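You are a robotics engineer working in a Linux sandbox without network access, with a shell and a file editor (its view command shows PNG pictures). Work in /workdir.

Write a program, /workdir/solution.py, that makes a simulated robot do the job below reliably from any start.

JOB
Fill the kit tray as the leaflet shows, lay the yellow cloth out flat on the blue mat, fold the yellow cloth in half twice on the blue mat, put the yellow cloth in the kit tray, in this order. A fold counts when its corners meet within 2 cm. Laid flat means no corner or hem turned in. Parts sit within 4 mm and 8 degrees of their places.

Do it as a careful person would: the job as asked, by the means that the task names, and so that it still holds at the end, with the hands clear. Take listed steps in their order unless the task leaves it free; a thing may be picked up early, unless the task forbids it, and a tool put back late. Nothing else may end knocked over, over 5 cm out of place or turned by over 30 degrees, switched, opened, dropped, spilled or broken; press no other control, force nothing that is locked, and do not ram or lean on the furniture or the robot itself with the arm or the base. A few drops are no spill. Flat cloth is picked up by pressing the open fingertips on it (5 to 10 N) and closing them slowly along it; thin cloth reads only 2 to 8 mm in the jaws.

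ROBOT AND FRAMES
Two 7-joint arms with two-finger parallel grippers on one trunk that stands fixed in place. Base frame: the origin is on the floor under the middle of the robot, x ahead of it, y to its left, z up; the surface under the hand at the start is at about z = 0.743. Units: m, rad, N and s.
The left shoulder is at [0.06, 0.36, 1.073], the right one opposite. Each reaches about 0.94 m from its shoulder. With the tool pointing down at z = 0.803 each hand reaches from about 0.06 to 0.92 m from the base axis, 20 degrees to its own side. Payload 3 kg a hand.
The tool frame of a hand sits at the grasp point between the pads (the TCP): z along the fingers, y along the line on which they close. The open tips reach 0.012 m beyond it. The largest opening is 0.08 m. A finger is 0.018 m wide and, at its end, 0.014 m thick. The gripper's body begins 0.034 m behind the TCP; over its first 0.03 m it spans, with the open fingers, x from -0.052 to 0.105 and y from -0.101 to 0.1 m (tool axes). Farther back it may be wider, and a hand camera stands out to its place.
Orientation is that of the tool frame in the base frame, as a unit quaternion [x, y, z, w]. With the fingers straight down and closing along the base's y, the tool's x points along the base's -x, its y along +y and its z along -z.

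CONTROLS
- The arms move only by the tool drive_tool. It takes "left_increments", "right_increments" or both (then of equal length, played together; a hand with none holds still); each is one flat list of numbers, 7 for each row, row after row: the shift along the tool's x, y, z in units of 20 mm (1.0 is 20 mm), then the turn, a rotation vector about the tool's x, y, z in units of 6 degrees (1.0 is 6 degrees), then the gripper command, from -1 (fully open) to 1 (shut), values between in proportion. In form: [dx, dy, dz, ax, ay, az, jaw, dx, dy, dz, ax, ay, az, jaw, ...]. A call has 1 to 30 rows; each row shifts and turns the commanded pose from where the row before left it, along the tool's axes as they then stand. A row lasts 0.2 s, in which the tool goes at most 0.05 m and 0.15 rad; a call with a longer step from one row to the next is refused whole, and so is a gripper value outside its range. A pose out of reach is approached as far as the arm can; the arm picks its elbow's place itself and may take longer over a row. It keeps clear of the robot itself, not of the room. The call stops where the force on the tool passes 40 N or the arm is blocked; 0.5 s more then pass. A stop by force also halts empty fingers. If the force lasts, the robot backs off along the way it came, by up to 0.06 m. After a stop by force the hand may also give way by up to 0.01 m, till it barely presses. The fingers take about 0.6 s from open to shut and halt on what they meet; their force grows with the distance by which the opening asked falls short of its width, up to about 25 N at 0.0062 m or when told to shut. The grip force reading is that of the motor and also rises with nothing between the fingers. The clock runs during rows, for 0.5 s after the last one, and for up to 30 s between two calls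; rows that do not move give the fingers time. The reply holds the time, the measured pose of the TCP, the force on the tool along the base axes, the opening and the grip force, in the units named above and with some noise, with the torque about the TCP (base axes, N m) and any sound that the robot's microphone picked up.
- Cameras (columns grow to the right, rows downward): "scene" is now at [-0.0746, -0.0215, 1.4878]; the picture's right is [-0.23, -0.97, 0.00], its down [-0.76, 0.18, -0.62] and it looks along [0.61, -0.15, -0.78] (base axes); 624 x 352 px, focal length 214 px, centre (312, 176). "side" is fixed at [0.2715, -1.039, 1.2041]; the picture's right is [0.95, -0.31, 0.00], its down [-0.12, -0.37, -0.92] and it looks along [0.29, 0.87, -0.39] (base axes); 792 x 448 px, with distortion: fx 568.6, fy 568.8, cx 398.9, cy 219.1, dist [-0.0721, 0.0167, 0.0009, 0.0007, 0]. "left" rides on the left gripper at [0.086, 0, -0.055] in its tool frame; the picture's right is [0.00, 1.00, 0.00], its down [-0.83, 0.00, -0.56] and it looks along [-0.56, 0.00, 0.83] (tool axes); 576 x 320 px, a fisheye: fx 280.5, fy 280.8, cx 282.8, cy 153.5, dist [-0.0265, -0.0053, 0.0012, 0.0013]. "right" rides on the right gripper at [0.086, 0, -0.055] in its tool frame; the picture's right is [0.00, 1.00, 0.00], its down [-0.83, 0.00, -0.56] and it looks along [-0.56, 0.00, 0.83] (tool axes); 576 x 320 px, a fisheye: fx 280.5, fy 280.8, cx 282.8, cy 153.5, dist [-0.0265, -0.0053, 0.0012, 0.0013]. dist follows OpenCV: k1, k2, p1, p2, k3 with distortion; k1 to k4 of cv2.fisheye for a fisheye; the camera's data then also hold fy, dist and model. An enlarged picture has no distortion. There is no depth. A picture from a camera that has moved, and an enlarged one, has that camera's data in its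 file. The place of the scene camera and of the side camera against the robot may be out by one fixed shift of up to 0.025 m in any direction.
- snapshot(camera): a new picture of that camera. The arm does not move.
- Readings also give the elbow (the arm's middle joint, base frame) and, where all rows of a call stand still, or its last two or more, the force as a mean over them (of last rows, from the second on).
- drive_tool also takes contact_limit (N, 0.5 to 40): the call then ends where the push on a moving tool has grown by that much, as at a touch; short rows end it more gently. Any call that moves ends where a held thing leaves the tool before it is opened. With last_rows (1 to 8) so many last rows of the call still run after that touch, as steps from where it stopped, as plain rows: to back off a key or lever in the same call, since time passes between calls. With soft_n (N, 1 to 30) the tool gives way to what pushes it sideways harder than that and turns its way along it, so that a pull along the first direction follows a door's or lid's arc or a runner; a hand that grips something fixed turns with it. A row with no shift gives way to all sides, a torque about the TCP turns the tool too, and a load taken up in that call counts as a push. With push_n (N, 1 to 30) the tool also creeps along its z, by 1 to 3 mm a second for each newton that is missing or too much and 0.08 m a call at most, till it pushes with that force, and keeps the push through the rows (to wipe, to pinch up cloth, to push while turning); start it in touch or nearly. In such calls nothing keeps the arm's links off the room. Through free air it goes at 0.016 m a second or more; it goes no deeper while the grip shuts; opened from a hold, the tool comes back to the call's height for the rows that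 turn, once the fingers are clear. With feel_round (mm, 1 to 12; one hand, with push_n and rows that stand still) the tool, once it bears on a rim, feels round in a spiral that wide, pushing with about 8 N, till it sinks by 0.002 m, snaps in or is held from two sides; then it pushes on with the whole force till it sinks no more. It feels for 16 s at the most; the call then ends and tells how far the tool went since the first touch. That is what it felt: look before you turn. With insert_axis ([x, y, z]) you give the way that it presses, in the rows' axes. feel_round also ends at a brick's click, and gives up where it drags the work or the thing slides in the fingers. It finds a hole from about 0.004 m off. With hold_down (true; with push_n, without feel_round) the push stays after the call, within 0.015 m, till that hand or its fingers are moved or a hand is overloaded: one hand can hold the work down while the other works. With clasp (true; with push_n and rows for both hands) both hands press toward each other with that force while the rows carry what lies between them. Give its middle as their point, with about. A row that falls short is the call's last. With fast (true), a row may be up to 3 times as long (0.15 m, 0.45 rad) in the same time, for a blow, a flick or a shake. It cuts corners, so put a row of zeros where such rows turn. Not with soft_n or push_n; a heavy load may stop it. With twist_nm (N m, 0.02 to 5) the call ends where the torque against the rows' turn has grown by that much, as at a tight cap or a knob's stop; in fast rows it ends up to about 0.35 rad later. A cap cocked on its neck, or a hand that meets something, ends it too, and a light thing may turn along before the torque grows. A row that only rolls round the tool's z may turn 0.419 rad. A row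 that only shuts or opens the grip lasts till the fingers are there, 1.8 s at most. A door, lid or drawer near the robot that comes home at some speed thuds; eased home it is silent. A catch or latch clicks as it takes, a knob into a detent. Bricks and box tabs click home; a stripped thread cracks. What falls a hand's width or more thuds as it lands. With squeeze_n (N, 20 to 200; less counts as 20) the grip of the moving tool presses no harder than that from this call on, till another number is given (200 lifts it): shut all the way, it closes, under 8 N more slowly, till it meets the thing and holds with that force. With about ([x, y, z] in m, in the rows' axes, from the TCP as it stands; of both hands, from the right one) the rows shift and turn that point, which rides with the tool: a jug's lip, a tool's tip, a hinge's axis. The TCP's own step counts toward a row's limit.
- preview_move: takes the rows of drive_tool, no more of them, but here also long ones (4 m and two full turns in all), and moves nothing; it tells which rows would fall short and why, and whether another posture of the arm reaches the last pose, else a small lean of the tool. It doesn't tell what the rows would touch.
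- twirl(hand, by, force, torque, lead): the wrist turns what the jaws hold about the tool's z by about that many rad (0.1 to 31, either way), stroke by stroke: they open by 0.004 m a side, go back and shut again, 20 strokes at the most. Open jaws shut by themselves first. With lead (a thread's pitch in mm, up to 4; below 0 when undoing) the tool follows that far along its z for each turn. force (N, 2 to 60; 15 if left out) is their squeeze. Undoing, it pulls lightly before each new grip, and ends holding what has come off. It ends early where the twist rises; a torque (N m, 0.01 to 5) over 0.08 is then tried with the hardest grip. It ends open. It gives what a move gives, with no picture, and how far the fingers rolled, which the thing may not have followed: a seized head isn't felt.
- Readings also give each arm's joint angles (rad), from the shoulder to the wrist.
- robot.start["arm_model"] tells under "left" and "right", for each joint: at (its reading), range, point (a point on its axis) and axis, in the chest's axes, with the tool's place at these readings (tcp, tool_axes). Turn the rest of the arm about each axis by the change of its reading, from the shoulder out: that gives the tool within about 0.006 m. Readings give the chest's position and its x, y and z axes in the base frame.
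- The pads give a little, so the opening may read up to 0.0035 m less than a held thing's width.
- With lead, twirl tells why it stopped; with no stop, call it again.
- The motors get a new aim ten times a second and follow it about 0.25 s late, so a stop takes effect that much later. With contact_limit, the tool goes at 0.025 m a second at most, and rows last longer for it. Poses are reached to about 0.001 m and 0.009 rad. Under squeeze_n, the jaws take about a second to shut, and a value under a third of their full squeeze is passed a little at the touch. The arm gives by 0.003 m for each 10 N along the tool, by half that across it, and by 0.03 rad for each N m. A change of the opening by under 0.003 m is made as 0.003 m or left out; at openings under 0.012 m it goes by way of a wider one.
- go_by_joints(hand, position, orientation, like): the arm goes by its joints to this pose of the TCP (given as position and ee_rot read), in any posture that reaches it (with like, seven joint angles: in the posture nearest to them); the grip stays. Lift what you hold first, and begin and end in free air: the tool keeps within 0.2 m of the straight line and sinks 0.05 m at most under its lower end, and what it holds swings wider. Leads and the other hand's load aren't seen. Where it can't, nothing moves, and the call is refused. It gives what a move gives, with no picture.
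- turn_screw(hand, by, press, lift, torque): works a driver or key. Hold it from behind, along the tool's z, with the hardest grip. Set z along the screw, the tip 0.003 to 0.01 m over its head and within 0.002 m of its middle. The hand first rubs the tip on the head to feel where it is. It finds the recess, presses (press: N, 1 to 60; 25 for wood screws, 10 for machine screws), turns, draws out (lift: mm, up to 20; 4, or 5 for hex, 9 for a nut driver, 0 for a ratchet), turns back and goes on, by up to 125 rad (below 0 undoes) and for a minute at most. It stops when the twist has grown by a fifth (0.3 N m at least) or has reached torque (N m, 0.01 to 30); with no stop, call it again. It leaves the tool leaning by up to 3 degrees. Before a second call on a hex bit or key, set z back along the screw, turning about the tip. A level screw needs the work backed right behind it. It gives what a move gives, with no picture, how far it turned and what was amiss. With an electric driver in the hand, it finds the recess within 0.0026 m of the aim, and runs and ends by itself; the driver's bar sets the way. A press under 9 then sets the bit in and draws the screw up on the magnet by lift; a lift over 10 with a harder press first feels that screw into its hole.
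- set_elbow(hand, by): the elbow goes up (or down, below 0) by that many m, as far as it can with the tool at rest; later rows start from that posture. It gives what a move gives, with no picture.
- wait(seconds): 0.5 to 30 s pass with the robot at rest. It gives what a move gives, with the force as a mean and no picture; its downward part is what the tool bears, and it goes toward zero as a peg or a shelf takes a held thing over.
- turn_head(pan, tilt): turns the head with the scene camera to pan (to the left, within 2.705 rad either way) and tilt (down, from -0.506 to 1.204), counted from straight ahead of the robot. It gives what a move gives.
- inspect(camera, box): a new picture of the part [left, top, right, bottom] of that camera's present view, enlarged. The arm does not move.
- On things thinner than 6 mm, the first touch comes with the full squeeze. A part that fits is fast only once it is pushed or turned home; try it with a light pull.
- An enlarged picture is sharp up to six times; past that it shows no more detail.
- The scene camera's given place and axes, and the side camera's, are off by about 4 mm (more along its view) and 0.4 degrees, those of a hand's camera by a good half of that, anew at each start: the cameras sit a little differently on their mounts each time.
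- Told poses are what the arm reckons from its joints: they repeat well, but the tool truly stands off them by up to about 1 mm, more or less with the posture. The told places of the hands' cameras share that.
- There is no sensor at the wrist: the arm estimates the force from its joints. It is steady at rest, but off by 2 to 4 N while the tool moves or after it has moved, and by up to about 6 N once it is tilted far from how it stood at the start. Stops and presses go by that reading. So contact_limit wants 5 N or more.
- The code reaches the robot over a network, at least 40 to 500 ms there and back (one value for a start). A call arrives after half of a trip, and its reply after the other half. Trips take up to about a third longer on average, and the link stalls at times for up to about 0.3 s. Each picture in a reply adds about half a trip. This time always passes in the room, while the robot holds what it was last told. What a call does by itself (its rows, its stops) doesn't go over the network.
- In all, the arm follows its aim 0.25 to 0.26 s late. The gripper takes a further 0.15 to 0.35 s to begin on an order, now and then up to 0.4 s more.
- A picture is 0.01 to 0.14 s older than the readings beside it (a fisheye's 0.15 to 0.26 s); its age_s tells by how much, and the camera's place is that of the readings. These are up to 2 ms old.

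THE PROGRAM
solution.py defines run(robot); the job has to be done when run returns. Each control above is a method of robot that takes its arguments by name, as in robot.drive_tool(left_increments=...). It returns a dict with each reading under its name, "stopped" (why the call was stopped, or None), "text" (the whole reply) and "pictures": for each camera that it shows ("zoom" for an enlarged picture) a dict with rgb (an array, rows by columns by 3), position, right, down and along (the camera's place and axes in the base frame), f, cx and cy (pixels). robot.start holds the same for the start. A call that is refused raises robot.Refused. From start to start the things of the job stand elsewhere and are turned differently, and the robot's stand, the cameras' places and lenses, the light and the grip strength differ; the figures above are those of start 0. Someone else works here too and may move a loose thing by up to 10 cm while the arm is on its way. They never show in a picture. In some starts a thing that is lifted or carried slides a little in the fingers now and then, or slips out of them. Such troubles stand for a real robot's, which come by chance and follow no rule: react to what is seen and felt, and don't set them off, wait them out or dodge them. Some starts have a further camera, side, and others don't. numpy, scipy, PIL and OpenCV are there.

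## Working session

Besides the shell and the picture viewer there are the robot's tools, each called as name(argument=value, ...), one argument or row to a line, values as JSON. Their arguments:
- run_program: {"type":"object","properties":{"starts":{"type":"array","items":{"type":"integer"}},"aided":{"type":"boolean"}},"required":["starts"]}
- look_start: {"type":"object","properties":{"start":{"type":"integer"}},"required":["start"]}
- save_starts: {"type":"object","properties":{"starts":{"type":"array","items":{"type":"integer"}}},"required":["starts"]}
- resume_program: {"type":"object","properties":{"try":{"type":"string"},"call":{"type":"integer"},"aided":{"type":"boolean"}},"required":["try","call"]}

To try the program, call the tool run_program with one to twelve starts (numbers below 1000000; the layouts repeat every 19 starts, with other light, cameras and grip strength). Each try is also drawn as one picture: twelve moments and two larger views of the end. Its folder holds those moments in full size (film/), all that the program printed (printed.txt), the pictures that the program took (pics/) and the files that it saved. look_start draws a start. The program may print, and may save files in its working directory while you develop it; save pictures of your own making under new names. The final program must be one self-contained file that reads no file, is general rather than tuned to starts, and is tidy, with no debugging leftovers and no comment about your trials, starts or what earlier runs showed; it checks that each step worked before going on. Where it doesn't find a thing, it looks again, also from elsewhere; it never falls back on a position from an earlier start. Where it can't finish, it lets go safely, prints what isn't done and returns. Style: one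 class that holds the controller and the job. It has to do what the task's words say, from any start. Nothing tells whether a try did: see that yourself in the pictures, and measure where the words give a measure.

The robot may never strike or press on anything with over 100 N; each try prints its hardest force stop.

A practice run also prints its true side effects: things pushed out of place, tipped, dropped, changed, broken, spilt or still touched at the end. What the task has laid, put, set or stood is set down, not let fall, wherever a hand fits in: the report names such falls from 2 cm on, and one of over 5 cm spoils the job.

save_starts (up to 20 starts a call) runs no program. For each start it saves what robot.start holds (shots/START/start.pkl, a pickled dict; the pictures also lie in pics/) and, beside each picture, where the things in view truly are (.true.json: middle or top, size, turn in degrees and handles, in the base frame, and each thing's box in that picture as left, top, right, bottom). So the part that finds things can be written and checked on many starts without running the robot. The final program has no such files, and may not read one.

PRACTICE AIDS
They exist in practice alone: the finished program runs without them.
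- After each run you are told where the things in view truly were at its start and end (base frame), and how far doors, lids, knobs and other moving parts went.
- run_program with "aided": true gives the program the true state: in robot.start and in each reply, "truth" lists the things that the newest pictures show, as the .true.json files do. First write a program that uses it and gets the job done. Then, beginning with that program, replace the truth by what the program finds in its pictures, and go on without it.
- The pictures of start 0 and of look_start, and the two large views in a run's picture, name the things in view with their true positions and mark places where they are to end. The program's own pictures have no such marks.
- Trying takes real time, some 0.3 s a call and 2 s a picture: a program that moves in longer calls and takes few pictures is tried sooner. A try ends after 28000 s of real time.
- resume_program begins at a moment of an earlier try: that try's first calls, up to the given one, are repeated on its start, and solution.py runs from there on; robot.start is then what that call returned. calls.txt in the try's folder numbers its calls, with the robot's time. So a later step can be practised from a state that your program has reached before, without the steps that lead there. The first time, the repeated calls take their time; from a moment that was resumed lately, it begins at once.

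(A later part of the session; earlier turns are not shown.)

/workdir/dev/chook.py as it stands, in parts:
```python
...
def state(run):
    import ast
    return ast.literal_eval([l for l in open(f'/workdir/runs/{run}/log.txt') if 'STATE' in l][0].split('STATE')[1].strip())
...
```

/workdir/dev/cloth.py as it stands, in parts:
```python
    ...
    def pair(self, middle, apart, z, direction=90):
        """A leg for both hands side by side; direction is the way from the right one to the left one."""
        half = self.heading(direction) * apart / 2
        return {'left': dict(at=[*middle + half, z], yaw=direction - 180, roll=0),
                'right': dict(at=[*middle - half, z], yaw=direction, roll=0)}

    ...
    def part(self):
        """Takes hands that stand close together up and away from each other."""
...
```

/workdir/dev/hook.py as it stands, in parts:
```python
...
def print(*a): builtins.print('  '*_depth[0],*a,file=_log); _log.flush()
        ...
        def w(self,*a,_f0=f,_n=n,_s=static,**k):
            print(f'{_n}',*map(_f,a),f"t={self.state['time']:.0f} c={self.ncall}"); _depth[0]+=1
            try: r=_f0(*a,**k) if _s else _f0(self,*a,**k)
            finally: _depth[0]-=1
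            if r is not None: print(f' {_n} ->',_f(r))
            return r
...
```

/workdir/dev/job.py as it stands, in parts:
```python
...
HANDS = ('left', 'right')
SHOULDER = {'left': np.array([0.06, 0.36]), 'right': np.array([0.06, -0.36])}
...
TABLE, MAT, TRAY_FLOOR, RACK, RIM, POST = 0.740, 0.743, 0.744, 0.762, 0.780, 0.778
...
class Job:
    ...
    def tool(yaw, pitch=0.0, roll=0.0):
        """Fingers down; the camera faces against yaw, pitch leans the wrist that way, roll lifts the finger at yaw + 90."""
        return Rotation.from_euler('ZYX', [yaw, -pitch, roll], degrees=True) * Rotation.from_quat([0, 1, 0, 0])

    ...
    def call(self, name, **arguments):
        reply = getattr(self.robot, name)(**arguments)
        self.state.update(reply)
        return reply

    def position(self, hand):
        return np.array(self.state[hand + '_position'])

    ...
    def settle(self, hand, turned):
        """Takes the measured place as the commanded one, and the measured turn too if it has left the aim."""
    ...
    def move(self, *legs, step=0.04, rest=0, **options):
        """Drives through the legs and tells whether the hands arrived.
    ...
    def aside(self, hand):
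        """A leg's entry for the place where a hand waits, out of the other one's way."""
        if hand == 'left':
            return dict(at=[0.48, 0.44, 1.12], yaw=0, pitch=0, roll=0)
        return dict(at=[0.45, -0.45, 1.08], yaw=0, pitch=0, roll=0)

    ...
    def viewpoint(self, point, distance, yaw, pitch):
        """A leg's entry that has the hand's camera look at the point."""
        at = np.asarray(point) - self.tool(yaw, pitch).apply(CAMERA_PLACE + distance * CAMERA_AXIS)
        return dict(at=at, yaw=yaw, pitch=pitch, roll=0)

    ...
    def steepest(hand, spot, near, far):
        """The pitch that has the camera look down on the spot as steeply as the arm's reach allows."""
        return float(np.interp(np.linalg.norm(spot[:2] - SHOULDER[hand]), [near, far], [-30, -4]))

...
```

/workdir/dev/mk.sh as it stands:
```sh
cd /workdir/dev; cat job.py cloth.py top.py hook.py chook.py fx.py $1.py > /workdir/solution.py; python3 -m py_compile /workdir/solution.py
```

View /workdir/dev/m.png

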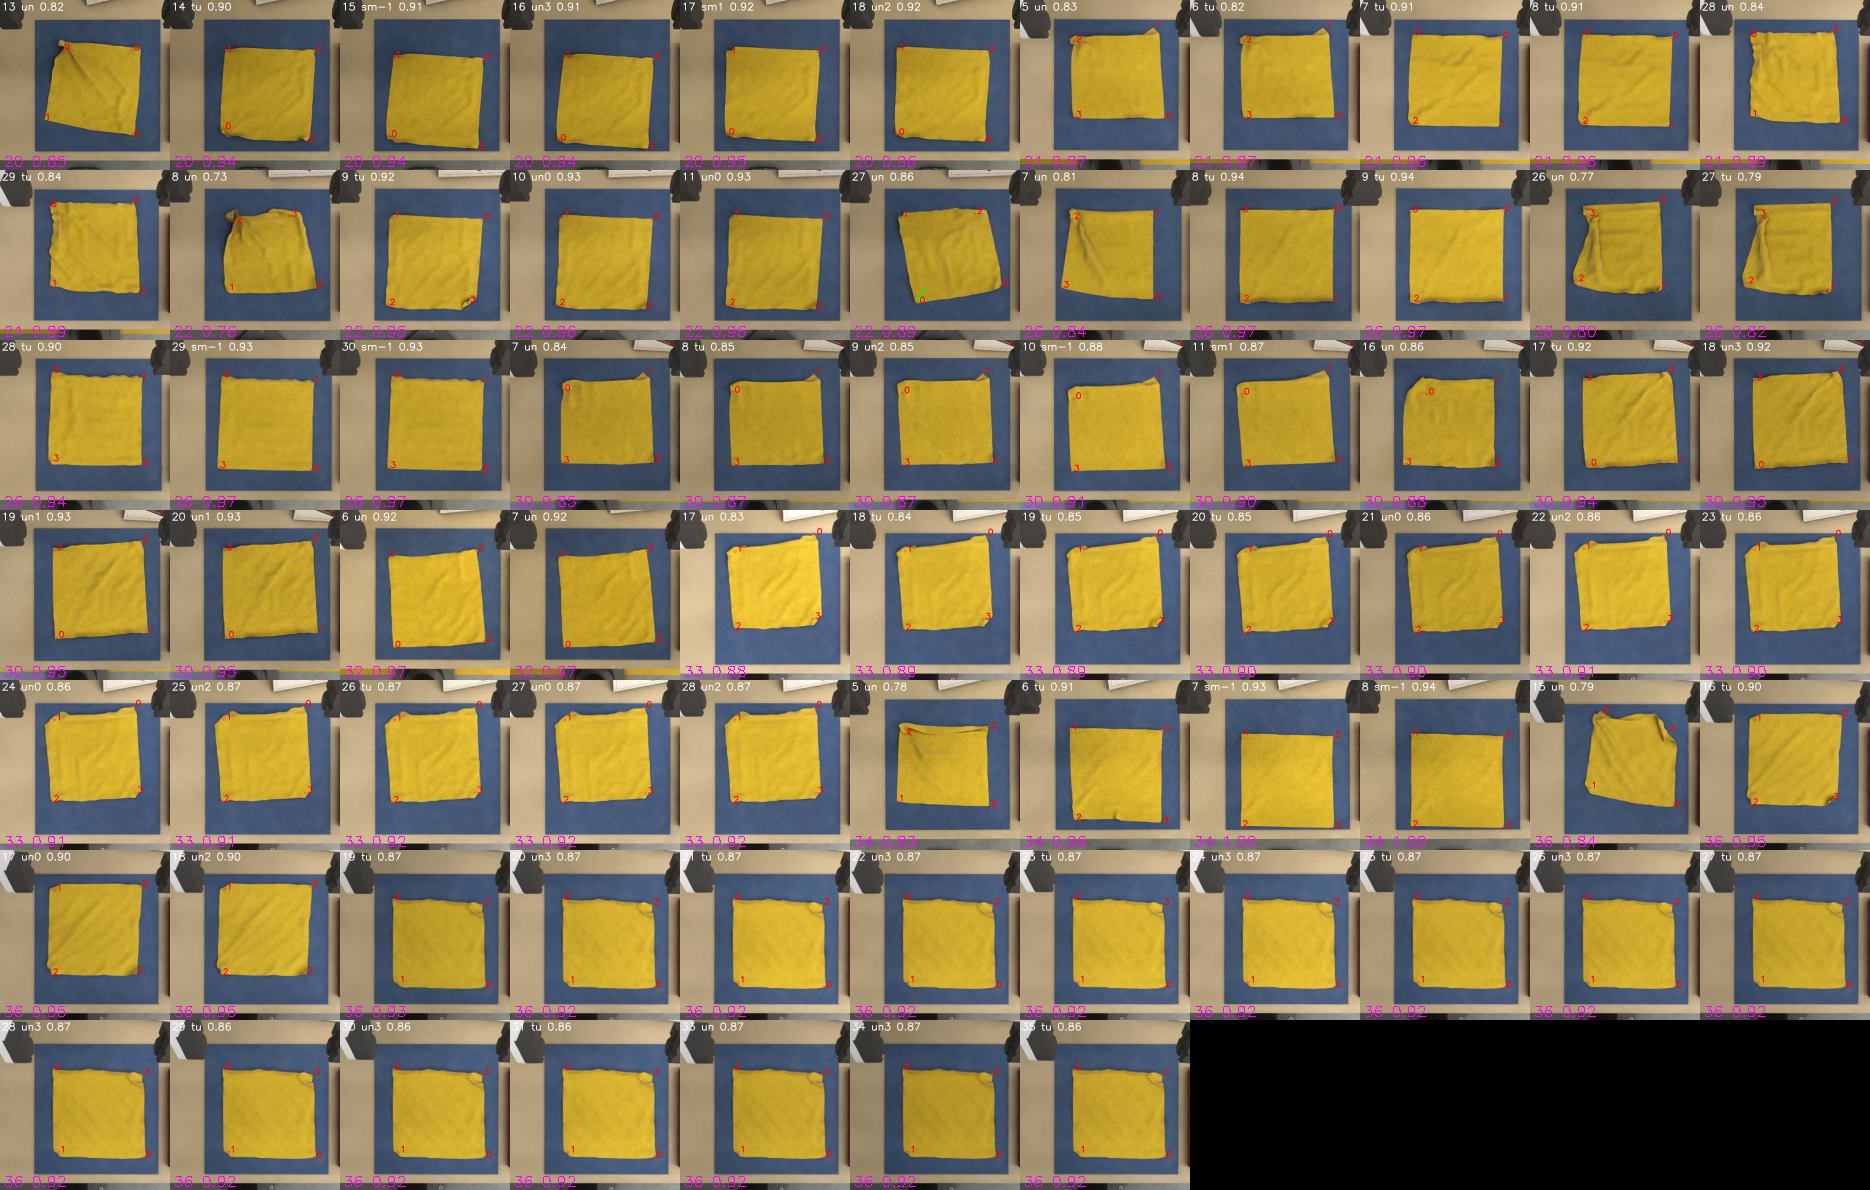

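```bash
cd /workdir; grep -nE "VIEW|SHORT|blocked|turn_over a|unroll a" runs/048_start36/log.txt | sed -n 18,36p | cut -c1-210; echo; grep -nE "SHORT" runs/048_start28/log.txt runs/048_start22/log.txt runs/048_start33/log.txt runs/048_start30/log.txt | cut -c1-230 | head -30; cat dev/layouts.txt | head -30
```

```text
159:   unroll arr(555, 2) 0 t=659 c=292
162:   VIEW 17 un0 c=299 area 0.905 (0.95, [274, 267, 268, 278, 401, 367], 0.763) j3 0.089 1.585
164:   unroll arr(560, 2) 2 t=677 c=299
168:   VIEW 18 un2 c=307 area 0.905 (0.95, [274, 267, 270, 278, 401, 368], 0.762) j3 0.099 1.6
170:   turn_over arr(560, 2) t=701 c=307
175:     ~ 313 {'fast': True} stopped in row 6 (right hand): the arm was blocked; the commanded pose is n l[0.538, -0.0138, 0.8222] F[-0.2, 1.6, -0.7] w0.0022 r[0.5374, -0.2329, 0.8216] F[-0.4, -0.4, 1.7] w0.00
180:   VIEW 19 tu c=322 area 0.867 (0.93, [276, 282, 263, 264, 403, 364], 0.76) j3 0.117 1.574
182:   unroll arr(551, 2) 3 t=738 c=322
186:   VIEW 20 un3 c=330 area 0.866 (0.92, [275, 282, 264, 264, 403, 364], 0.76) j3 0.15 1.588
188:   turn_over arr(551, 2) t=759 c=330
189:     SHORT {left:{at:(0.3208,-0.00516,0.7593),yaw:-91.13,pitch:0,roll:1.199,jaws:0.052},right:{at:(0.316,-0.2506,0.7593),yaw:88.87,pitch:0,roll:-1.199,jaws:0.052},step:0.004} [0.3225, 0.0737, 0.8854] [0.317
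194:   VIEW 21 tu c=335 area 0.866 (0.92, [275, 282, 264, 264, 403, 364], 0.76) j3 0.162 1.175
196:   unroll arr(551, 2) 3 t=772 c=335
200:     ~ 341 {} stopped in row 9 (left hand): the arm was blocked; the commanded pose is no l[0.3895, 0.1927, 1.0041] F[0.0, -0.2, -0.7] w0.0
201:   VIEW 22 un3 c=343 area 0.866 (0.92, [276, 282, 263, 264, 403, 364], 0.76) j3 -1.136 1.182
203:   turn_over arr(551, 2) t=798 c=343
204:     ~ 344 {} stopped in row 3 (left hand): the arm was blocked (forearm on something out l[0.387, 0.1912, 1.0019] F[0.3, 0.6, -1.7] w0.0081 r[0.4832, -0.105, 1.1656] F[0.5, 0.9, -0.7] w0.0751
208:     ~ 345 {} stopped in row 3 (left hand): the arm was blocked (forearm on something out l[0.3928, 0.2066, 1.0099] F[0.5, 0.2, -0.2] w0.0518
209:   VIEW 23 tu c=347 area 0.865 (0.92, [276, 282, 263, 264, 403, 364], 0.76) j3 -1.091 1.183

runs/048_start28/log.txt:101:     SHORT {right:{at:[0.4141, 0.1835, 1.156],yaw:0,pitch:-14.49,roll:0,jaws:0.08}} [0.5295, 0.4635, 0.775] [0.4132, 0.1701, 1.1539]
runs/048_start28/log.txt:104:     SHORT {right:{at:(0.5319,0.1963,0.7585),yaw:-32.33,pitch:0,roll:0,jaws:0.045},step:0.004} [0.5296, 0.4638, 0.7747] [0.4274, 0.1738, 1.1231]
runs/048_start28/log.txt:106:     SHORT {right:{at:(0.5405,0.2098,0.7585),yaw:-32.33,pitch:0,roll:0,jaws:0.061},step:0.004} [0.5296, 0.4637, 0.7747] [0.4273, 0.1738, 1.1221]
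runs/048_start28/log.txt:108:     SHORT {right:{at:(0.548,0.2216,0.7585),yaw:-32.33,pitch:0,roll:0,jaws:0.075},step:0.004} [0.5296, 0.4637, 0.7747] [0.4273, 0.1738, 1.1221]
runs/048_start28/log.txt:149:     SHORT {right:{at:[0.4141, 0.1835, 1.156],yaw:0,pitch:-14.49,roll:0,jaws:0.08}} [0.5275, 0.464, 0.7735] [0.417, 0.1568, 1.1543]
runs/048_start28/log.txt:155:     SHORT {right:{at:[0.4141, 0.1835, 1.156],yaw:0,pitch:-14.49,roll:0,jaws:0.08}} [0.5288, 0.4623, 0.7754] [0.4161, 0.1645, 1.1549]
runs/048_start28/log.txt:166:     SHORT {left:{at:(0.5285,-0.0965,1.176),yaw:-90}} [0.5319, -0.069, 1.1604] [0.4519, -0.4494, 1.0804]
runs/048_start28/log.txt:176:     SHORT {left:{at:(0.5285,-0.0965,1.176),yaw:-90}} [0.5286, -0.0711, 1.1551] [0.4515, -0.4497, 1.0805]
runs/048_start28/log.txt:186:     SHORT {left:{at:(0.5285,-0.0965,1.176),yaw:-90}} [0.5225, -0.0755, 1.1492] [0.4511, -0.4497, 1.0805]
runs/048_start28/log.txt:196:     SHORT {left:{at:(0.5285,-0.0965,1.176),yaw:-90}} [0.5231, -0.0856, 1.0783] [0.451, -0.4487, 1.0799]
runs/048_start28/log.txt:206:     SHORT {left:{at:(0.5285,-0.0965,1.176),yaw:-90}} [0.5247, -0.0739, 1.1563] [0.4504, -0.4498, 1.0801]
runs/048_start28/log.txt:216:     SHORT {left:{at:(0.5285,-0.0965,1.176),yaw:-90}} [0.5301, -0.0681, 1.1567] [0.4509, -0.4492, 1.0801]
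runs/048_start28/log.txt:226:     SHORT {left:{at:(0.5285,-0.0965,1.176),yaw:-90}} [0.5257, -0.0729, 1.1578] [0.4503, -0.4513, 1.0808]
runs/048_start28/log.txt:236:     SHORT {left:{at:(0.5285,-0.0965,1.176),yaw:-90}} [0.5313, -0.0741, 1.1391] [0.4512, -0.4497, 1.0804]
runs/048_start28/log.txt:251:     SHORT {left:{at:(0.5285,-0.0965,1.176),yaw:-90}} [0.5345, -0.0676, 1.1561] [0.4506, -0.4503, 1.0807]
runs/048_start28/log.txt:261:     SHORT {left:{at:(0.5285,-0.0965,1.176),yaw:-90}} [0.5243, -0.0778, 1.136] [0.45, -0.4501, 1.0806]
runs/048_start28/log.txt:271:     SHORT {left:{at:(0.5285,-0.0965,1.176),yaw:-90}} [0.5652, -0.065, 1.0799] [0.4495, -0.4504, 1.0808]
runs/048_start22/log.txt:197:     SHORT {right:{at:(0.5649,0.1593,0.7585),yaw:103.9,pitch:0,roll:0,jaws:0.045},step:0.004} [0.5676, 0.4087, 0.7701] [0.4771, 0.1346, 1.1294]
runs/048_start22/log.txt:199:     SHORT {right:{at:(0.5804,0.1631,0.7585),yaw:103.9,pitch:0,roll:0,jaws:0.061},step:0.004} [0.5677, 0.4085, 0.7701] [0.4772, 0.1345, 1.1297]
runs/048_start22/log.txt:201:     SHORT {right:{at:(0.594,0.1665,0.7585),yaw:103.9,pitch:0,roll:0,jaws:0.075},step:0.004} [0.5677, 0.4086, 0.7701] [0.4772, 0.1345, 1.1297]
runs/048_start22/log.txt:229:     SHORT {right:{at:(0.693,0.1562,0.7585),yaw:79.84,pitch:0,roll:0,jaws:0.045},step:0.004} [0.5662, 0.4089, 0.7708] [0.6796, 0.152, 0.9034]
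runs/048_start22/log.txt:231:     SHORT {right:{at:(0.6773,0.159,0.7585),yaw:79.84,pitch:0,roll:0,jaws:0.061},step:0.004} [0.5662, 0.4089, 0.7707] [0.6749, 0.1585, 0.7973]
runs/048_start22/log.txt:253:     SHORT {right:{at:(0.5892,0.1409,0.7585),yaw:84.83,pitch:0,roll:0,jaws:0.045},step:0.004} [0.5662, 0.4077, 0.7715] [0.4817, 0.1331, 1.126]
runs/048_start22/log.txt:255:     SHORT {right:{at:(0.5733,0.1423,0.7585),yaw:84.83,pitch:0,roll:0,jaws:0.061},step:0.004} [0.5662, 0.4078, 0.7715] [0.4816, 0.1331, 1.1261]
runs/048_start22/log.txt:257:     SHORT {right:{at:(0.5594,0.1436,0.7585),yaw:84.83,pitch:0,roll:0,jaws:0.075},step:0.004} [0.5662, 0.4078, 0.7715] [0.4816, 0.1331, 1.1261]
runs/048_start33/log.txt:82:     SHORT {right:{at:(0.5493,-0.01674,0.7585),yaw:142.4,pitch:0,roll:0,jaws:0.045},step:0.004} [0.4205, 0.0968, 0.7651] [0.5497, -0.0183, 0.8628]
runs/048_start33/log.txt:84:     SHORT {right:{at:(0.5395,-0.02943,0.7585),yaw:142.4,pitch:0,roll:0,jaws:0.061},step:0.004} [0.4203, 0.0964, 0.7652] [0.539, -0.0294, 0.841]
runs/048_start33/log.txt:86:     SHORT {right:{at:(0.531,-0.04053,0.7585),yaw:142.4,pitch:0,roll:0,jaws:0.075},step:0.004} [0.4204, 0.0969, 0.7652] [0.5319, -0.0406, 0.8062]
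runs/048_start33/log.txt:89:   SHORT {left:{at:(0.4203,0.0972,0.85)},right:{at:(0.5319,-0.0406,0.85)}} [0.4206, 0.0967, 0.7665] [0.5319, -0.041, 0.8175]
runs/048_start33/log.txt:90:   SHORT {left:{at:[0.3783, 0.149, 0.8506],pitch:0},right:{at:[0.5742, -0.0933, 0.8894],pitch:0}} [0.4204, 0.0969, 0.7702] [0.5318, -0.0408, 0.8233]
== 0 ['scene', 'right', 'left', 'side'] [0.5193, 0.2252, 1.0177] [0.5098, -0.2049, 0.9864] [-0.236, 0.897] [-0.0001, 0.0001, 1.0731] 213.8
    green service fuse centre=[0.41, 0.199, 0.765] size=[0.022, 0.022, 0.05] yaw=63.0 tilt=0
    red service fuse centre=[0.522, 0.177, 0.765] size=[0.022, 0.022, 0.05] yaw=118.0 tilt=0
    blue service fuse centre=[0.424, 0.317, 0.765] size=[0.022, 0.022, 0.05] yaw=-141.0 tilt=0
    yellow service fuse centre=[0.505, 0.12, 0.765] size=[0.022, 0.022, 0.05] yaw=-28.0 tilt=0
    purple tape roll centre=[0.525, 0.256, 0.749] size=[0.056, 0.056, 0.019] yaw=45.0 tilt=0
    yellow cloth centre=[0.716, 0.13, 0.76] top_z=0.801 own_corners=[[0.717, 0.244, 0.742], [0.683, 0.173, 0.741], [0.669, -0.004, 0.744], [0.754, 0.129, 0.755]] lies_open=0.22
    blue mat top=[0.61, -0.12, 0.743] size=[0.4, 0.42] yaw=-90.0
    kit tray top=[0.54, -0.465, 0.744] size=[0.216, 0.216] yaw=-90.0
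    kit tray centre=[0.58, -0.465, 0.76] size=[0.228, 0.308, 0.04] yaw=-90.0 tilt=0
== 1 ['scene', 'right', 'left', 'side'] [0.516, 0.2573, 1.0295] [0.5794, -0.1493, 1.0286] [-0.033, 0.813] [0.0001, -0.0, 1.073] 286.1
    green service fuse centre=[0.555, 0.367, 0.765] size=[0.022, 0.022, 0.05] yaw=113.0 tilt=0
    red service fuse centre=[0.491, 0.33, 0.765] size=[0.022, 0.022, 0.05] yaw=99.0 tilt=0
    blue service fuse centre=[0.611, 0.164, 0.765] size=[0.022, 0.022, 0.05] yaw=-81.0 tilt=0
    yellow service fuse centre=[0.492, 0.249, 0.765] size=[0.022, 0.022, 0.05] yaw=-9.0 tilt=0
    purple tape roll centre=[0.579, 0.275, 0.749] size=[0.056, 0.056, 0.019] yaw=74.0 tilt=0
    yellow cloth centre=[0.803, 0.257, 0.758] top_z=0.794 own_corners=[[0.84, 0.346, 0.741], [0.787, 0.277, 0.741], [0.7, 0.188, 0.741], [0.892, 0.2, 0.742]] lies_open=0.26
    blue mat top=[0.66, -0.07, 0.743] size=[0.4, 0.42] yaw=-90.0
    kit tray top=[0.59, -0.415, 0.744] size=[0.216, 0.216] yaw=-90.0
    kit tray centre=[0.63, -0.415, 0.76] size=[0.228, 0.308, 0.04] yaw=-90.0 tilt=0
== 2 ['scene', 'right', 'left', 'side'] [0.5399, 0.3839, 1.0831] [0.4061, -0.0595, 1.0624] [-0.133, 0.96] [0.0, 0.0001, 1.0729] 284.7
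    green service fuse centre=[0.355, 0.205, 0.765] size=[0.022, 0.022, 0.05] yaw=42.0 tilt=0
    red service fuse centre=[0.437, 0.375, 0.765] size=[0.022, 0.022, 0.05] yaw=46.0 tilt=0
    blue service fuse centre=[0.3, 0.24, 0.765] size=[0.022, 0.022, 0.05] yaw=-159.0 tilt=0
    yellow service fuse centre=[0.319, 0.287, 0.765] size=[0.022, 0.022, 0.05] yaw=104.0 tilt=0
    purple tape roll centre=[0.479, 0.29, 0.749] size=[0.056, 0.056, 0.019] yaw=-55.0 tilt=0
    yellow cloth centre=[0.579, 0.257, 0.757] top_z=0.8 own_corners=[[0.622, 0.357, 0.741], [0.572, 0.292, 0.74], [0.484, 0.179, 0.744], [0.62, 0.238, 0.743]] lies_open=0.2
    blue mat top=[0.51, -0.02, 0.743] size=[0.4, 0.42] yaw=-90.0
    kit tray top=[0.44, -0.365, 0.744] size=[0.216, 0.216] yaw=-90.0
== 3 ['scene', 'right', 'left', 'side'] [0.4941, 0.4597, 1.0421] [0.4816, -0.0549, 1.0139] [-0.024, 0.866] [-0.0, -0.0, 1.0728] 249.1
```

```bash
cd /workdir; sed -n 294,346p dev/job.py; head -c 1500 runs/048_start36/calls.txt; ls runs/048_start36 | head -20
```

```text
            outside = (mean(vivid, -0.02, 0.01, 0.012, 0.018) + mean(vivid, -0.03, -0.021, 0, 0.011)
                       + mean(vivid, 0.015, 0.026, 0.008, 0.014)) / 3
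            ends = (mean(grey, -0.025, -0.02, 0, 0.01) + mean(grey, 0.02, 0.025, 0, 0.004)) / 2
            scores.append((0.6 * (body - outside) + 0.8 * ends * np.minimum(2 * body, 1)) * free)
        direction = int(np.argmax([score.max() for score in scores]))
        return *self.peak(scores[direction], grid), 10 * direction

    def tape_score(self, picture, grid, floor):
        cell = grid[1, 0, 0] - grid[0, 0, 0]
        top = self.plan(picture, grid, floor + TAPE_HEIGHT, self.tint(picture['rgb'], TAPE))
        return (self.ring_mean(top, cell, 0.021, TAPE_RADIUS) - self.ring_mean(top, cell, 0.013, 0.020)
                - 0.3 * self.ring_mean(top, cell, TAPE_RADIUS, 0.034))

    def part_score(self, picture, colour, grid, floor):
        if colour == TAPE:
            return self.tape_score(picture, grid, floor)
        return self.fuse_score(picture, colour, grid, floor)

    def seat_score(self, picture, colour, grid):
        """How well the ring of this colour, or for the tape the post, fits the picture at each cell."""
        cell = grid[1, 0, 0] - grid[0, 0, 0]
        bright = picture['rgb'].max(axis=2) / 130
        if colour == TAPE:
            top = self.plan(picture, grid, POST, self.tint(picture['rgb'], 'grey') * bright)
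            return self.ring_mean(top, cell, 0.009, 0.013) - self.ring_mean(top, cell, 0.013, 0.017)
        ring = self.plan(picture, grid, RACK, self.tint(picture['rgb'], colour) * bright)
        return (self.ring_mean(ring, cell, 0.012, 0.0165) - 0.5 * self.ring_mean(ring, cell, 0.008, 0.012)
                - 0.5 * self.ring_mean(ring, cell, 0.0165, 0.021))

    @staticmethod
    def steepest(hand, spot, near, far):
        """The pitch that has the camera look down on the spot as steeply as the arm's reach allows."""
        return float(np.interp(np.linalg.norm(spot[:2] - SHOULDER[hand]), [near, far], [-30, -4]))

    def overview(self, hand, spot, box=None, distance=0.47):
        """A picture from high above the spot."""
        if self.is_twisted(hand):
            self.park(hand)
        view = self.viewpoint([*spot, TABLE], distance, 0, self.steepest(hand, spot, 1.07 - distance, 0.82))
        self.move({hand: self.raised(hand, 0.9)}, {hand: dict(view, jaws=0.08)}, step=0.05, rest=2)
        picture = self.picture(hand, box)
        if not self.balanced[hand]:
            self.balance(hand, picture)
        return picture

    def close_look(self, hand, point, yaw, pitch, **jaws):
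        """An enlarged picture of the point from near by."""
        view = dict(self.viewpoint(point, CLOSE, yaw, pitch), **jaws)
        legs = [{hand: self.raised(hand, 0.85)}]
        if abs(yaw - self.aim[hand][1][0]) > 45 and min(pitch, self.aim[hand][1][1]) < -10:
            legs += [{hand: dict(pitch=0)}, {hand: dict(view, pitch=0)}]
        self.move(*legs, {hand: view}, rest=2)
        return self.picture(hand, CLOSE_BOX)
1 1.8 s drive_tool
2 3.8 s drive_tool
3 3.8 s snapshot
4 6.9 s drive_tool
5 7.0 s snapshot
6 7.1 s inspect
7 12.7 s drive_tool
8 12.8 s inspect
9 19.4 s drive_tool
10 21.2 s drive_tool
11 21.2 s inspect
12 24.7 s drive_tool
13 26.8 s drive_tool
14 26.9 s inspect
15 29.6 s drive_tool
16 34.4 s drive_tool
17 34.5 s inspect
18 35.5 s drive_tool
19 36.3 s drive_tool
20 37.0 s drive_tool
21 39.4 s drive_tool
22 41.0 s drive_tool
23 42.1 s drive_tool
24 46.7 s drive_tool
25 49.1 s drive_tool
26 49.1 s inspect
27 50.8 s drive_tool
28 51.5 s drive_tool
29 55.0 s drive_tool
30 56.4 s drive_tool
31 58.0 s drive_tool
32 61.5 s drive_tool
33 61.6 s inspect
34 63.2 s drive_tool
35 65.8 s drive_tool
36 65.8 s inspect
37 67.4 s drive_tool
38 69.8 s drive_tool
39 71.3 s drive_tool
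40 72.5 s drive_tool
41 76.2 s drive_tool
42 77.0 s drive_tool
43 79.4 s drive_tool
44 80.7 s drive_tool
45 82.3 s drive_tool
46 85.4 s drive_tool
47 88.7 s drive_tool
48 88.8 s inspect
49 90.9 s drive_tool
50 90.9 s inspect
51 92.8 s drive_tool
52 93.5 s drive_tool
53 94.3 s drive_tool
54 96.6 s drive_tool
55 98.2 s drive_tool
56 99.3 s drive_tool
57 101.7 s drive_tool
58 103.9 s drive_tool
59 103.9 s inspect
60 105.9 s drive_tool
61 106.7 s drive_tool
62 110.1 s drive_tool
63 111.7 s drive_tool
64 113.2 s drive_tool
65 116.8 s drive_tool
66 116.8 s inspect
67 121.3 s drive_tool
68 121.3 s inspect
69 122.6 s drive_tool
70 125.0 s drive_tool
71 126.5 s drive_tool
72 127.7 s drive_tool
73 131.6 s drive_tool
74 133.8calls.txt
film
film.png
log.txt
o01.pkl
o02.pkl
o03.pkl
o04.pkl
o05.pkl
o06.pkl
o07.pkl
o08.pkl
o09.pkl
o10.pkl
o11.pkl
o12.pkl
o13.pkl
o14.pkl
o15.pkl
o16.pkl
```

```bash
cd /workdir; for d in runs/048_start*; do echo "$d $(grep -h STATE $d/log.txt | cut -c1-52 | sed -E 's/.*\[(0\.[0-9]{2})[0-9]*, (-?0\.[0-9]{2}).*/\1 \2/') R: $(grep VIEW $d/log.txt | awk '{printf "%.1f ", $NF}')"; echo "          L: $(grep VIEW $d/log.txt | awk '{printf "%.1f ", $(NF-1)}')"; done; python3 - <<'EOF'
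import pickle,glob,numpy as np
f=sorted(glob.glob('/workdir/shots/*/start.pkl'))[0]; s=pickle.load(open(f,'rb')); print(f)
import pprint
m=s['arm_model']
for h in m: pprint.pprint(m[h],width=200,compact=True)
EOF
```

```text
runs/048_start19 0.61 -0.11 R: 0.5 0.2 0.7 0.9 -0.1 0.1 0.1 0.2 0.2 0.2 0.3 0.4 0.4 0.4 0.4 0.4 0.4 0.5 0.5 0.5 0.5 0.7 0.7 0.9 0.9 0.9 0.9 0.9 
          L: -0.3 -0.1 -0.0 0.2 -0.1 0.2 0.1 0.1 0.1 0.2 0.1 0.3 0.2 0.1 0.3 0.0 0.0 0.1 0.0 0.1 -0.0 0.1 -0.1 0.1 0.1 0.0 -0.0 0.2 
runs/048_start20 0.66 -0.07 R: 0.3 -0.0 0.5 0.6 0.6 0.8 0.8 0.9 0.3 0.4 0.4 0.3 0.3 0.1 0.2 0.2 0.1 0.2 0.0 0.2 0.2 0.2 0.2 0.4 0.4 0.4 0.3 0.3 0.5 0.5 0.5 0.5 
          L: -0.6 -0.5 -0.2 -0.1 -0.3 0.0 -0.1 0.1 -0.2 0.1 0.1 0.2 -0.0 -0.1 -0.1 -0.0 -0.0 -0.0 -0.1 0.1 0.0 0.2 -0.1 -0.0 -0.0 -0.1 0.1 -0.1 0.1 0.2 0.2 0.3 
runs/048_start21 0.51 -0.02 R: 0.8 0.2 0.9 1.9 1.7 1.8 0.8 0.8 1.9 1.9 1.1 1.1 1.9 2.0 0.5 0.5 0.7 0.7 0.7 0.7 0.7 0.6 0.5 0.7 0.7 0.7 0.9 0.4 0.3 0.4 0.6 0.6 0.5 0.5 0.8 
          L: -0.3 -0.2 -0.1 0.0 -0.2 -0.3 -0.3 -0.3 -0.2 -0.2 -0.2 -0.2 -0.0 -0.0 0.1 -0.3 -0.1 -0.1 -0.1 -0.1 -0.1 0.1 -0.2 -0.0 0.0 0.0 0.1 -0.2 -0.2 -0.3 0.0 -0.0 -0.1 -0.0 0.1 
runs/048_start22 0.60 -0.01 R: 0.5 0.0 0.6 0.7 0.6 0.7 0.8 0.5 0.3 0.4 0.4 0.6 0.6 0.4 0.4 0.6 0.6 0.6 0.6 0.5 0.0 0.7 0.7 0.7 0.7 0.2 0.3 0.5 0.4 -0.1 0.5 0.6 0.6 
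          L: -0.7 -0.7 -0.4 -0.4 -0.3 -0.5 -0.3 -0.6 -0.7 -0.7 -0.7 -0.6 -0.6 -0.6 -0.6 -0.3 -0.4 -0.5 -0.6 -0.6 -0.6 -0.3 -0.3 -0.3 -0.4 -0.3 -0.7 -0.6 -0.7 -0.6 -0.3 -0.2 -0.4 
runs/048_start26 0.56 -0.16 R: 0.9 0.5 1.0 1.1 1.1 1.1 0.3 0.0 0.0 0.4 0.4 0.1 0.1 0.2 0.3 0.3 0.3 0.3 0.2 -0.1 -0.1 0.4 0.4 0.4 0.4 0.4 0.2 -0.0 -0.0 -0.0 0.3 0.3 0.0 0.1 0.0 -0.2 
          L: -0.1 0.2 0.1 0.1 0.1 0.3 -0.1 -0.1 -0.1 -0.1 -0.1 -0.1 -0.1 0.1 0.1 0.0 -0.0 -0.1 -0.1 0.2 0.2 0.1 0.1 0.1 0.3 -0.1 -0.1 -0.1 -0.1 -0.1 -0.1 -0.1 -0.1 -0.1 -0.1 -0.1 
runs/048_start28 0.55 0.03 R: 0.4 -0.1 0.6 0.6 0.6 0.0 0.7 0.8 0.8 0.8 0.9 0.9 0.9 1.0 0.9 0.9 0.9 1.0 1.0 1.0 1.0 1.1 2.0 1.1 1.1 
          L: -0.7 -0.7 -0.4 -0.6 -0.6 -0.5 -0.3 -0.4 -0.2 -0.8 -0.5 -0.7 -0.6 -2.7 -1.0 -1.0 -1.0 -1.0 -1.0 -1.0 -1.0 -1.0 -2.7 -1.0 -1.0 
runs/048_start30 0.55 -0.11 R: 0.9 0.5 1.1 1.1 1.1 0.4 0.4 0.3 0.3 0.3 0.3 0.3 0.5 0.5 0.8 0.8 0.4 0.4 0.4 0.4 0.9 0.9 0.7 0.7 0.9 0.8 0.8 1.9 0.4 0.6 0.6 0.6 0.6 0.6 
          L: -0.4 -0.1 -0.1 -0.1 -0.1 0.1 -0.3 -0.4 -0.3 -0.4 -0.4 -0.4 -0.1 0.0 0.2 -0.1 -0.1 -0.1 -0.1 -0.1 -0.1 -0.1 -0.1 -0.1 -0.1 -0.2 -0.2 0.1 -0.6 -0.1 -0.2 -0.1 -0.2 -0.3 
runs/048_start32 0.55 -0.06 R: 0.7 0.2 0.8 0.9 1.0 0.2 0.2 0.5 0.5 0.3 0.3 0.3 0.1 
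          L: -0.7 -0.7 -0.4 -0.3 -0.1 -0.7 -0.7 -0.7 -0.7 -0.7 -0.7 -0.6 -0.6 
runs/048_start33 0.47 -0.11 R: 1.3 0.6 1.9 1.9 1.4 0.5 0.6 1.2 0.5 0.6 0.5 0.5 0.6 0.6 0.6 1.3 0.5 0.5 0.3 0.2 0.4 0.4 0.3 0.4 0.4 0.3 0.5 0.4 0.4 0.6 1.2 
          L: -0.2 -0.0 -0.0 -0.1 0.1 -0.4 -0.2 0.0 -0.5 -0.1 0.1 -0.1 0.0 0.1 0.0 0.3 -0.1 -0.1 -0.1 -0.0 -0.0 0.0 0.0 0.0 0.0 0.0 0.0 0.1 0.1 -0.0 0.2 
runs/048_start34 0.65 -0.01 R: -0.0 -0.4 0.1 0.2 0.2 0.1 0.1 0.1 0.4 0.4 0.2 0.2 0.3 0.1 
          L: -0.7 -0.7 -0.3 -0.2 -0.6 -0.7 -0.7 -0.7 -0.7 -0.7 -0.7 -0.7 -0.7 -0.7 
runs/048_start35 0.60 -0.02 R: 0.6 0.1 0.7 0.7 0.8 0.8 1.0 1.0 1.0 1.1 1.1 1.1 0.6 2.0 2.0 2.0 2.0 1.1 -0.3 -0.3 -0.1 0.0 0.1 0.3 0.3 0.3 0.5 0.5 0.4 
          L: -0.5 -0.5 -0.2 -0.2 -0.0 -0.4 -0.1 -0.1 -0.1 -0.2 -0.3 -0.4 -0.2 -0.1 -0.1 -0.2 -0.3 -0.3 -0.2 -0.4 0.0 0.1 0.1 0.2 0.3 0.1 0.2 0.2 0.3 
runs/048_start36 0.47 -0.12 R: 1.3 0.6 1.9 1.9 1.9 1.4 0.9 1.1 1.1 1.1 1.1 0.7 0.8 0.8 0.6 1.6 1.6 1.6 1.6 1.6 1.2 1.2 1.2 1.2 1.2 1.2 1.2 1.2 1.2 1.2 1.2 1.1 1.2 1.2 1.2 
          L: -0.3 -0.1 -0.1 -0.1 -0.1 0.1 -0.1 0.0 0.0 0.1 0.3 0.1 0.1 0.3 0.1 0.1 0.1 0.1 0.1 0.1 0.2 -1.1 -1.1 -1.2 -1.2 -1.2 -1.2 -1.1 -1.2 -1.1 -1.2 -1.2 -1.2 -1.2 -1.2 
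/workdir/shots/0/start.pkl
{'at': [0.19914, -0.1391, 0.0857, 2.37592, 0.01466, 0.90478, 0.27454],
 'axis': [[0.0, 0.0, -1.0], [0.1979, 0.9802, 0.0], [0.1359, -0.0274, -0.9903], [0.2802, 0.9599, 0.0119], [-0.7565, 0.2132, 0.6183], [0.2715, 0.9624, 0.0003], [0.0004, -0.0004, 1.0]],
 'point': [[0.06, 0.36, 0.0], [0.06, 0.36, 0.0], [0.0171, 0.3687, 0.313], [0.0955, 0.3456, 0.3243], [0.4347, 0.2487, 0.1518], [0.4347, 0.2487, 0.1518], [0.5194, 0.2249, 0.0447]],
 'range': [[-2.86234, 2.86234], [-1.72788, 1.72788], [-2.86234, 2.86234], [0.10472, 3.03687], [-2.86234, 2.86234], [-0.57596, 3.12414], [-3.64774, 2.07694]],
 'slides': [False, False, False, False, False, False, False],
 'tcp': [0.5193, 0.2249, -0.0553],
 'tool_axes': [[-1.0, 0.0004, 0.0004], [0.0004, 1.0, 0.0004], [-0.0004, 0.0004, -1.0]]}
{'at': [0.23946, -0.09809, 0.09198, 2.42147, 0.01292, 0.81804, 0.32184],
 'axis': [[0.0, 0.0, 1.0], [-0.2371, 0.9715, 0.0], [-0.0952, -0.0232, 0.9952], [-0.325, 0.9457, -0.009], [0.6921, 0.2313, -0.6837], [-0.3166, 0.9486, 0.0004], [-0.0002, 0.0004, -1.0]],
 'point': [[0.06, -0.36, 0.0], [0.06, -0.36, 0.0], [0.0299, -0.3673, 0.3145], [0.1075, -0.3406, 0.3225], [0.4265, -0.2329, 0.1202], [0.4265, -0.2329, 0.1202], [0.5099, -0.205, 0.0132]],
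 'range': [[-2.86234, 2.86234], [-1.72788, 1.72788], [-2.86234, 2.86234], [0.10472, 3.03687], [-2.86234, 2.86234], [-0.57596, 3.12414], [-3.64774, 2.07694]],
 'slides': [False, False, False, False, False, False, False],
 'tcp': [0.5099, -0.205, -0.0868],
 'tool_axes': [[-1.0, -0.0004, 0.0002], [-0.0004, 1.0, 0.0004], [-0.0002, 0.0004, -1.0]]}
```

```bash
cd /workdir; cat > dev/d4.py <<'EOF'
def jt(J,hand,w):
    t=J.state['time']; d=np.array(w['at'][:2])-SHOULDER[hand]; head=np.arctan2(d[1],d[0]); s=1 if hand=='right' else -1
    like=[s*head,0,0,2.2,0,0.8,s*(head-np.radians(w['yaw']))]
    try: r=J.call('go_by_joints',hand=hand,position=[float(v) for v in w['at']],orientation=list(J.tool(w['yaw'],w.get('pitch',0)).as_quat()),like=[float(v) for v in like])
    except J.robot.Refused as e: print('RES refused',str(e)[:200]); return
    J.settle(hand,True); print('RES jt',hand,np.round(w['at'],3),'dt %.1f'%(J.state['time']-t),'err',np.round((J.position(hand)-w['at'])*1000,1),J.state[hand+'_joint angles'],J.state[hand+'_elbow'])
def dev(J):
    J.mat=np.array([0.46,-0.12]); J.tray=J.mat+[-0.03,-0.345]
    jt(J,'left',J.aside('left')); jt(J,'right',J.aside('right'))
    for spot in ((0.46,-0.1),(0.56,-0.15),(0.66,0.0),(0.5,0.05)):
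        spot=np.array(spot); jt(J,'right',J.viewpoint([*spot,TABLE],0.52,0,J.steepest('right',spot,0.55,0.82)))
        t=J.state['time']; J.move({'right':dict(at=[*spot+[-0.1,-0.12],0.85],yaw=90,pitch=0)},step=0.05); print('RES   down %.1f'%(J.state['time']-t),J.state['right_joint angles'])
    for mid,d,ap in (((0.5,-0.2),180,0.24),((0.61,-0.22),180,0.24),((0.64,-0.12),180,0.24),((0.56,-0.26),165,0.24),((0.5,-0.2),150,0.24),((0.56,-0.24),150,0.24),((0.5,-0.15),60,0.112),((0.64,-0.02),60,0.112),((0.56,-0.17),60,0.112),((0.5,-0.15),120,0.112),((0.56,-0.15),30,0.24)):
        mid=np.array(mid); jt(J,'right',dict(at=[mid[0]+0.05,-0.3,0.95],yaw=45)); jt(J,'left',dict(at=[0.5,0.15,0.95],yaw=-45))
        def leg(ap,z):
            l=J.pair(mid,ap,z,d)
            if d>155: l['right']['yaw']-=180
            return l
        ok=J.move(leg(ap+0.16,0.92),leg(ap,0.86),leg(ap,0.82),step=0.05); l=leg(ap,0.82)
        print('RES PAIR',mid,d,ap,ok,[np.round((J.position(h)-l[h]['at'])*1000) for h in HANDS],[J.state[h+'_joint angles'][2] for h in HANDS],J.state['text'][:0])
        J.part()
EOF
sh dev/mk.sh d4
```

```text
(no output)
```

run_program(
  starts=[33],
  aided=true,
)

```text
start 33: the program ran to its end; ended at 134 s after 52 calls; force stops 0; side effects: none; picture: runs/076_start33/film.png
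truly, at the start (base frame, m): green service fuse middle [0.336, 0.154, 0.765], turned 149.0 degrees; red service fuse middle [0.287, 0.209, 0.765], turned -110.0 degrees; blue service fuse middle [0.436, 0.285, 0.765], turned -32.0 degrees; yellow service fuse middle [0.267, 0.127, 0.765], turned 150.0 degrees; purple tape roll middle [0.411, 0.202, 0.749], turned -94.0 degrees; yellow cloth middle [0.586, 0.233, 0.759], its own corners [[0.638, 0.33, 0.741], [0.594, 0.263, 0.74], [0.512, 0.119, 0.741], [0.492, 0.223, 0.741]], 24% lying open; blue mat top [0.46, -0.12, 0.743], turned -90.0 degrees; kit tray top [0.39, -0.465, 0.744], turned -90.0 degrees; service kit leaflet middle [0.838, -0.327, 0.873], turned -79.0 degrees; kit tray middle [0.43, -0.465, 0.76], turned -90.0 degrees
truly, at the end (base frame, m): green service fuse middle [0.336, 0.154, 0.765], turned 149.0 degrees; red service fuse middle [0.287, 0.209, 0.765], turned -110.0 degrees; blue service fuse middle [0.436, 0.285, 0.765], turned -32.0 degrees; yellow service fuse middle [0.267, 0.127, 0.765], turned 150.0 degrees; purple tape roll middle [0.411, 0.202, 0.749], turned -94.0 degrees; yellow cloth middle [0.586, 0.233, 0.759], its own corners [[0.638, 0.33, 0.741], [0.594, 0.263, 0.74], [0.512, 0.119, 0.741], [0.492, 0.223, 0.741]], 24% lying open; blue mat top [0.46, -0.12, 0.743], turned -90.0 degrees; kit tray top [0.39, -0.465, 0.744], turned -90.0 degrees; kit tray middle [0.43, -0.465, 0.76], turned -90.0 degrees; service kit leaflet middle [0.865, -0.311, 0.873], turned -86.0 degrees
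```

```bash
cd /workdir; r=$(ls runs | tail -1); grep -E "RES|Error|line|end" runs/$r/log.txt | awk 'NR<=12 || /PAIR|refused|end/' | cut -c1-220
```

```text
 RES jt left [0.48 0.44 1.12] dt 1.7 err [-0.5  0.2  0.6] [-0.202, -0.401, 0.012, 2.36, 0.005, 1.182, -0.194] [0.014, 0.3491, 1.396]
 RES jt right [ 0.45 -0.45  1.08] dt 2.0 err [-0.1 -0.2  0.2] [-0.216, -0.459, -0.009, 2.513, -0.007, 1.086, -0.223] [-0.0051, -0.347, 1.3931]
 RES jt right [ 0.471 -0.1    1.169] dt 2.4 err [0.2 0.4 0.1] [0.166, 0.075, 0.305, 1.698, 0.216, 1.84, 0.487] [0.1572, -0.3191, 1.382]
 RES   down 3.1 [0.321, -0.117, 0.129, 2.946, 0.049, 0.304, -1.171]
 RES jt right [ 0.571 -0.15   1.169] dt 3.4 err [-0.4  0.4  0.5] [0.031, 0.353, 0.368, 1.335, 0.082, 1.962, 0.426] [0.24, -0.325, 1.343]
 RES   down 3.1 [-0.086, 0.072, 0.295, 2.698, -0.059, 0.367, -1.311]
 RES jt right [0.564 0.    1.158] dt 3.5 err [-0.1  0.5 -0.1] [0.379, 0.37, 0.246, 1.326, 0.07, 1.679, 0.621] [0.228, -0.2718, 1.3392]
 RES   down 3.1 [0.166, 0.387, 0.272, 2.201, -0.195, 0.571, -0.993]
 RES jt right [0.474 0.05  1.168] dt 3.3 err [-0.3  0.2 -0.1] [0.237, 0.342, 0.548, 1.4, 0.133, 1.761, 0.794] [0.217, -0.278, 1.3471]
 RES   down 3.0 [0.112, 0.175, 0.56, 2.573, -0.222, 0.431, -0.714]
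 RES jt right [ 0.55 -0.3   0.95] dt 1.9 err [ 0.7 -0.4  0. ] [0.023, 0.017, 0.099, 2.393, -0.007, 0.73, -0.654] [0.1468, -0.3501, 1.3879]
 RES jt left [0.5  0.15 0.95] dt 2.0 err [-0.3  0.1  0.2] [0.396, 0.0, 0.051, 2.414, -0.002, 0.728, -0.335] [0.1339, 0.324, 1.3889]
 RES PAIR [ 0.5 -0.2] 180 0.24 True [array([-1., -1.,  1.]), array([-1.,  1., -0.])] [0.182, -0.012] 
 RES PAIR [ 0.61 -0.22] 180 0.24 False [array([-75.,  12., 100.]), array([ 80.,  -0., 100.])] [0.168, 0.744] 
 RES PAIR [ 0.64 -0.12] 180 0.24 False [array([-82.,  -1., 100.]), array([ 71., -10., 102.])] [0.145, -0.058] 
 RES PAIR [ 0.56 -0.26] 165 0.24 True [array([-0., -1.,  1.]), array([ 0., -0., -1.])] [0.155, -0.108] 
 RES refused it found no way there; nothing moved
 RES PAIR [ 0.5 -0.2] 150 0.24 True [array([-3.,  0.,  0.]), array([-1., -1., -1.])] [0.209, 0.346] 
 RES PAIR [ 0.56 -0.24] 150 0.24 True [array([-0., -1.,  2.]), array([0., 0., 2.])] [0.171, 0.204] 
 RES PAIR [ 0.5  -0.15] 60 0.112 True [array([-2., -1.,  0.]), array([-0.,  0.,  0.])] [0.546, 0.14] 
 RES PAIR [ 0.64 -0.02] 60 0.112 True [array([-1., -2.,  0.]), array([-1.,  1., -0.])] [0.759, 0.122] 
 RES PAIR [ 0.56 -0.17] 60 0.112 True [array([ 0., -1.,  1.]), array([-1., -0.,  0.])] [0.784, 0.096] 
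 RES PAIR [ 0.5  -0.15] 120 0.112 False [array([-13.,  22.,  58.]), array([-1.,  0., 39.])] [0.175, 0.485] 
 RES PAIR [ 0.56 -0.15] 30 0.24 True [array([-2., -1., -0.]), array([-0., -0., -0.])] [0.244, 0.136] 
 end t 134.1 calls 51 real 74
```

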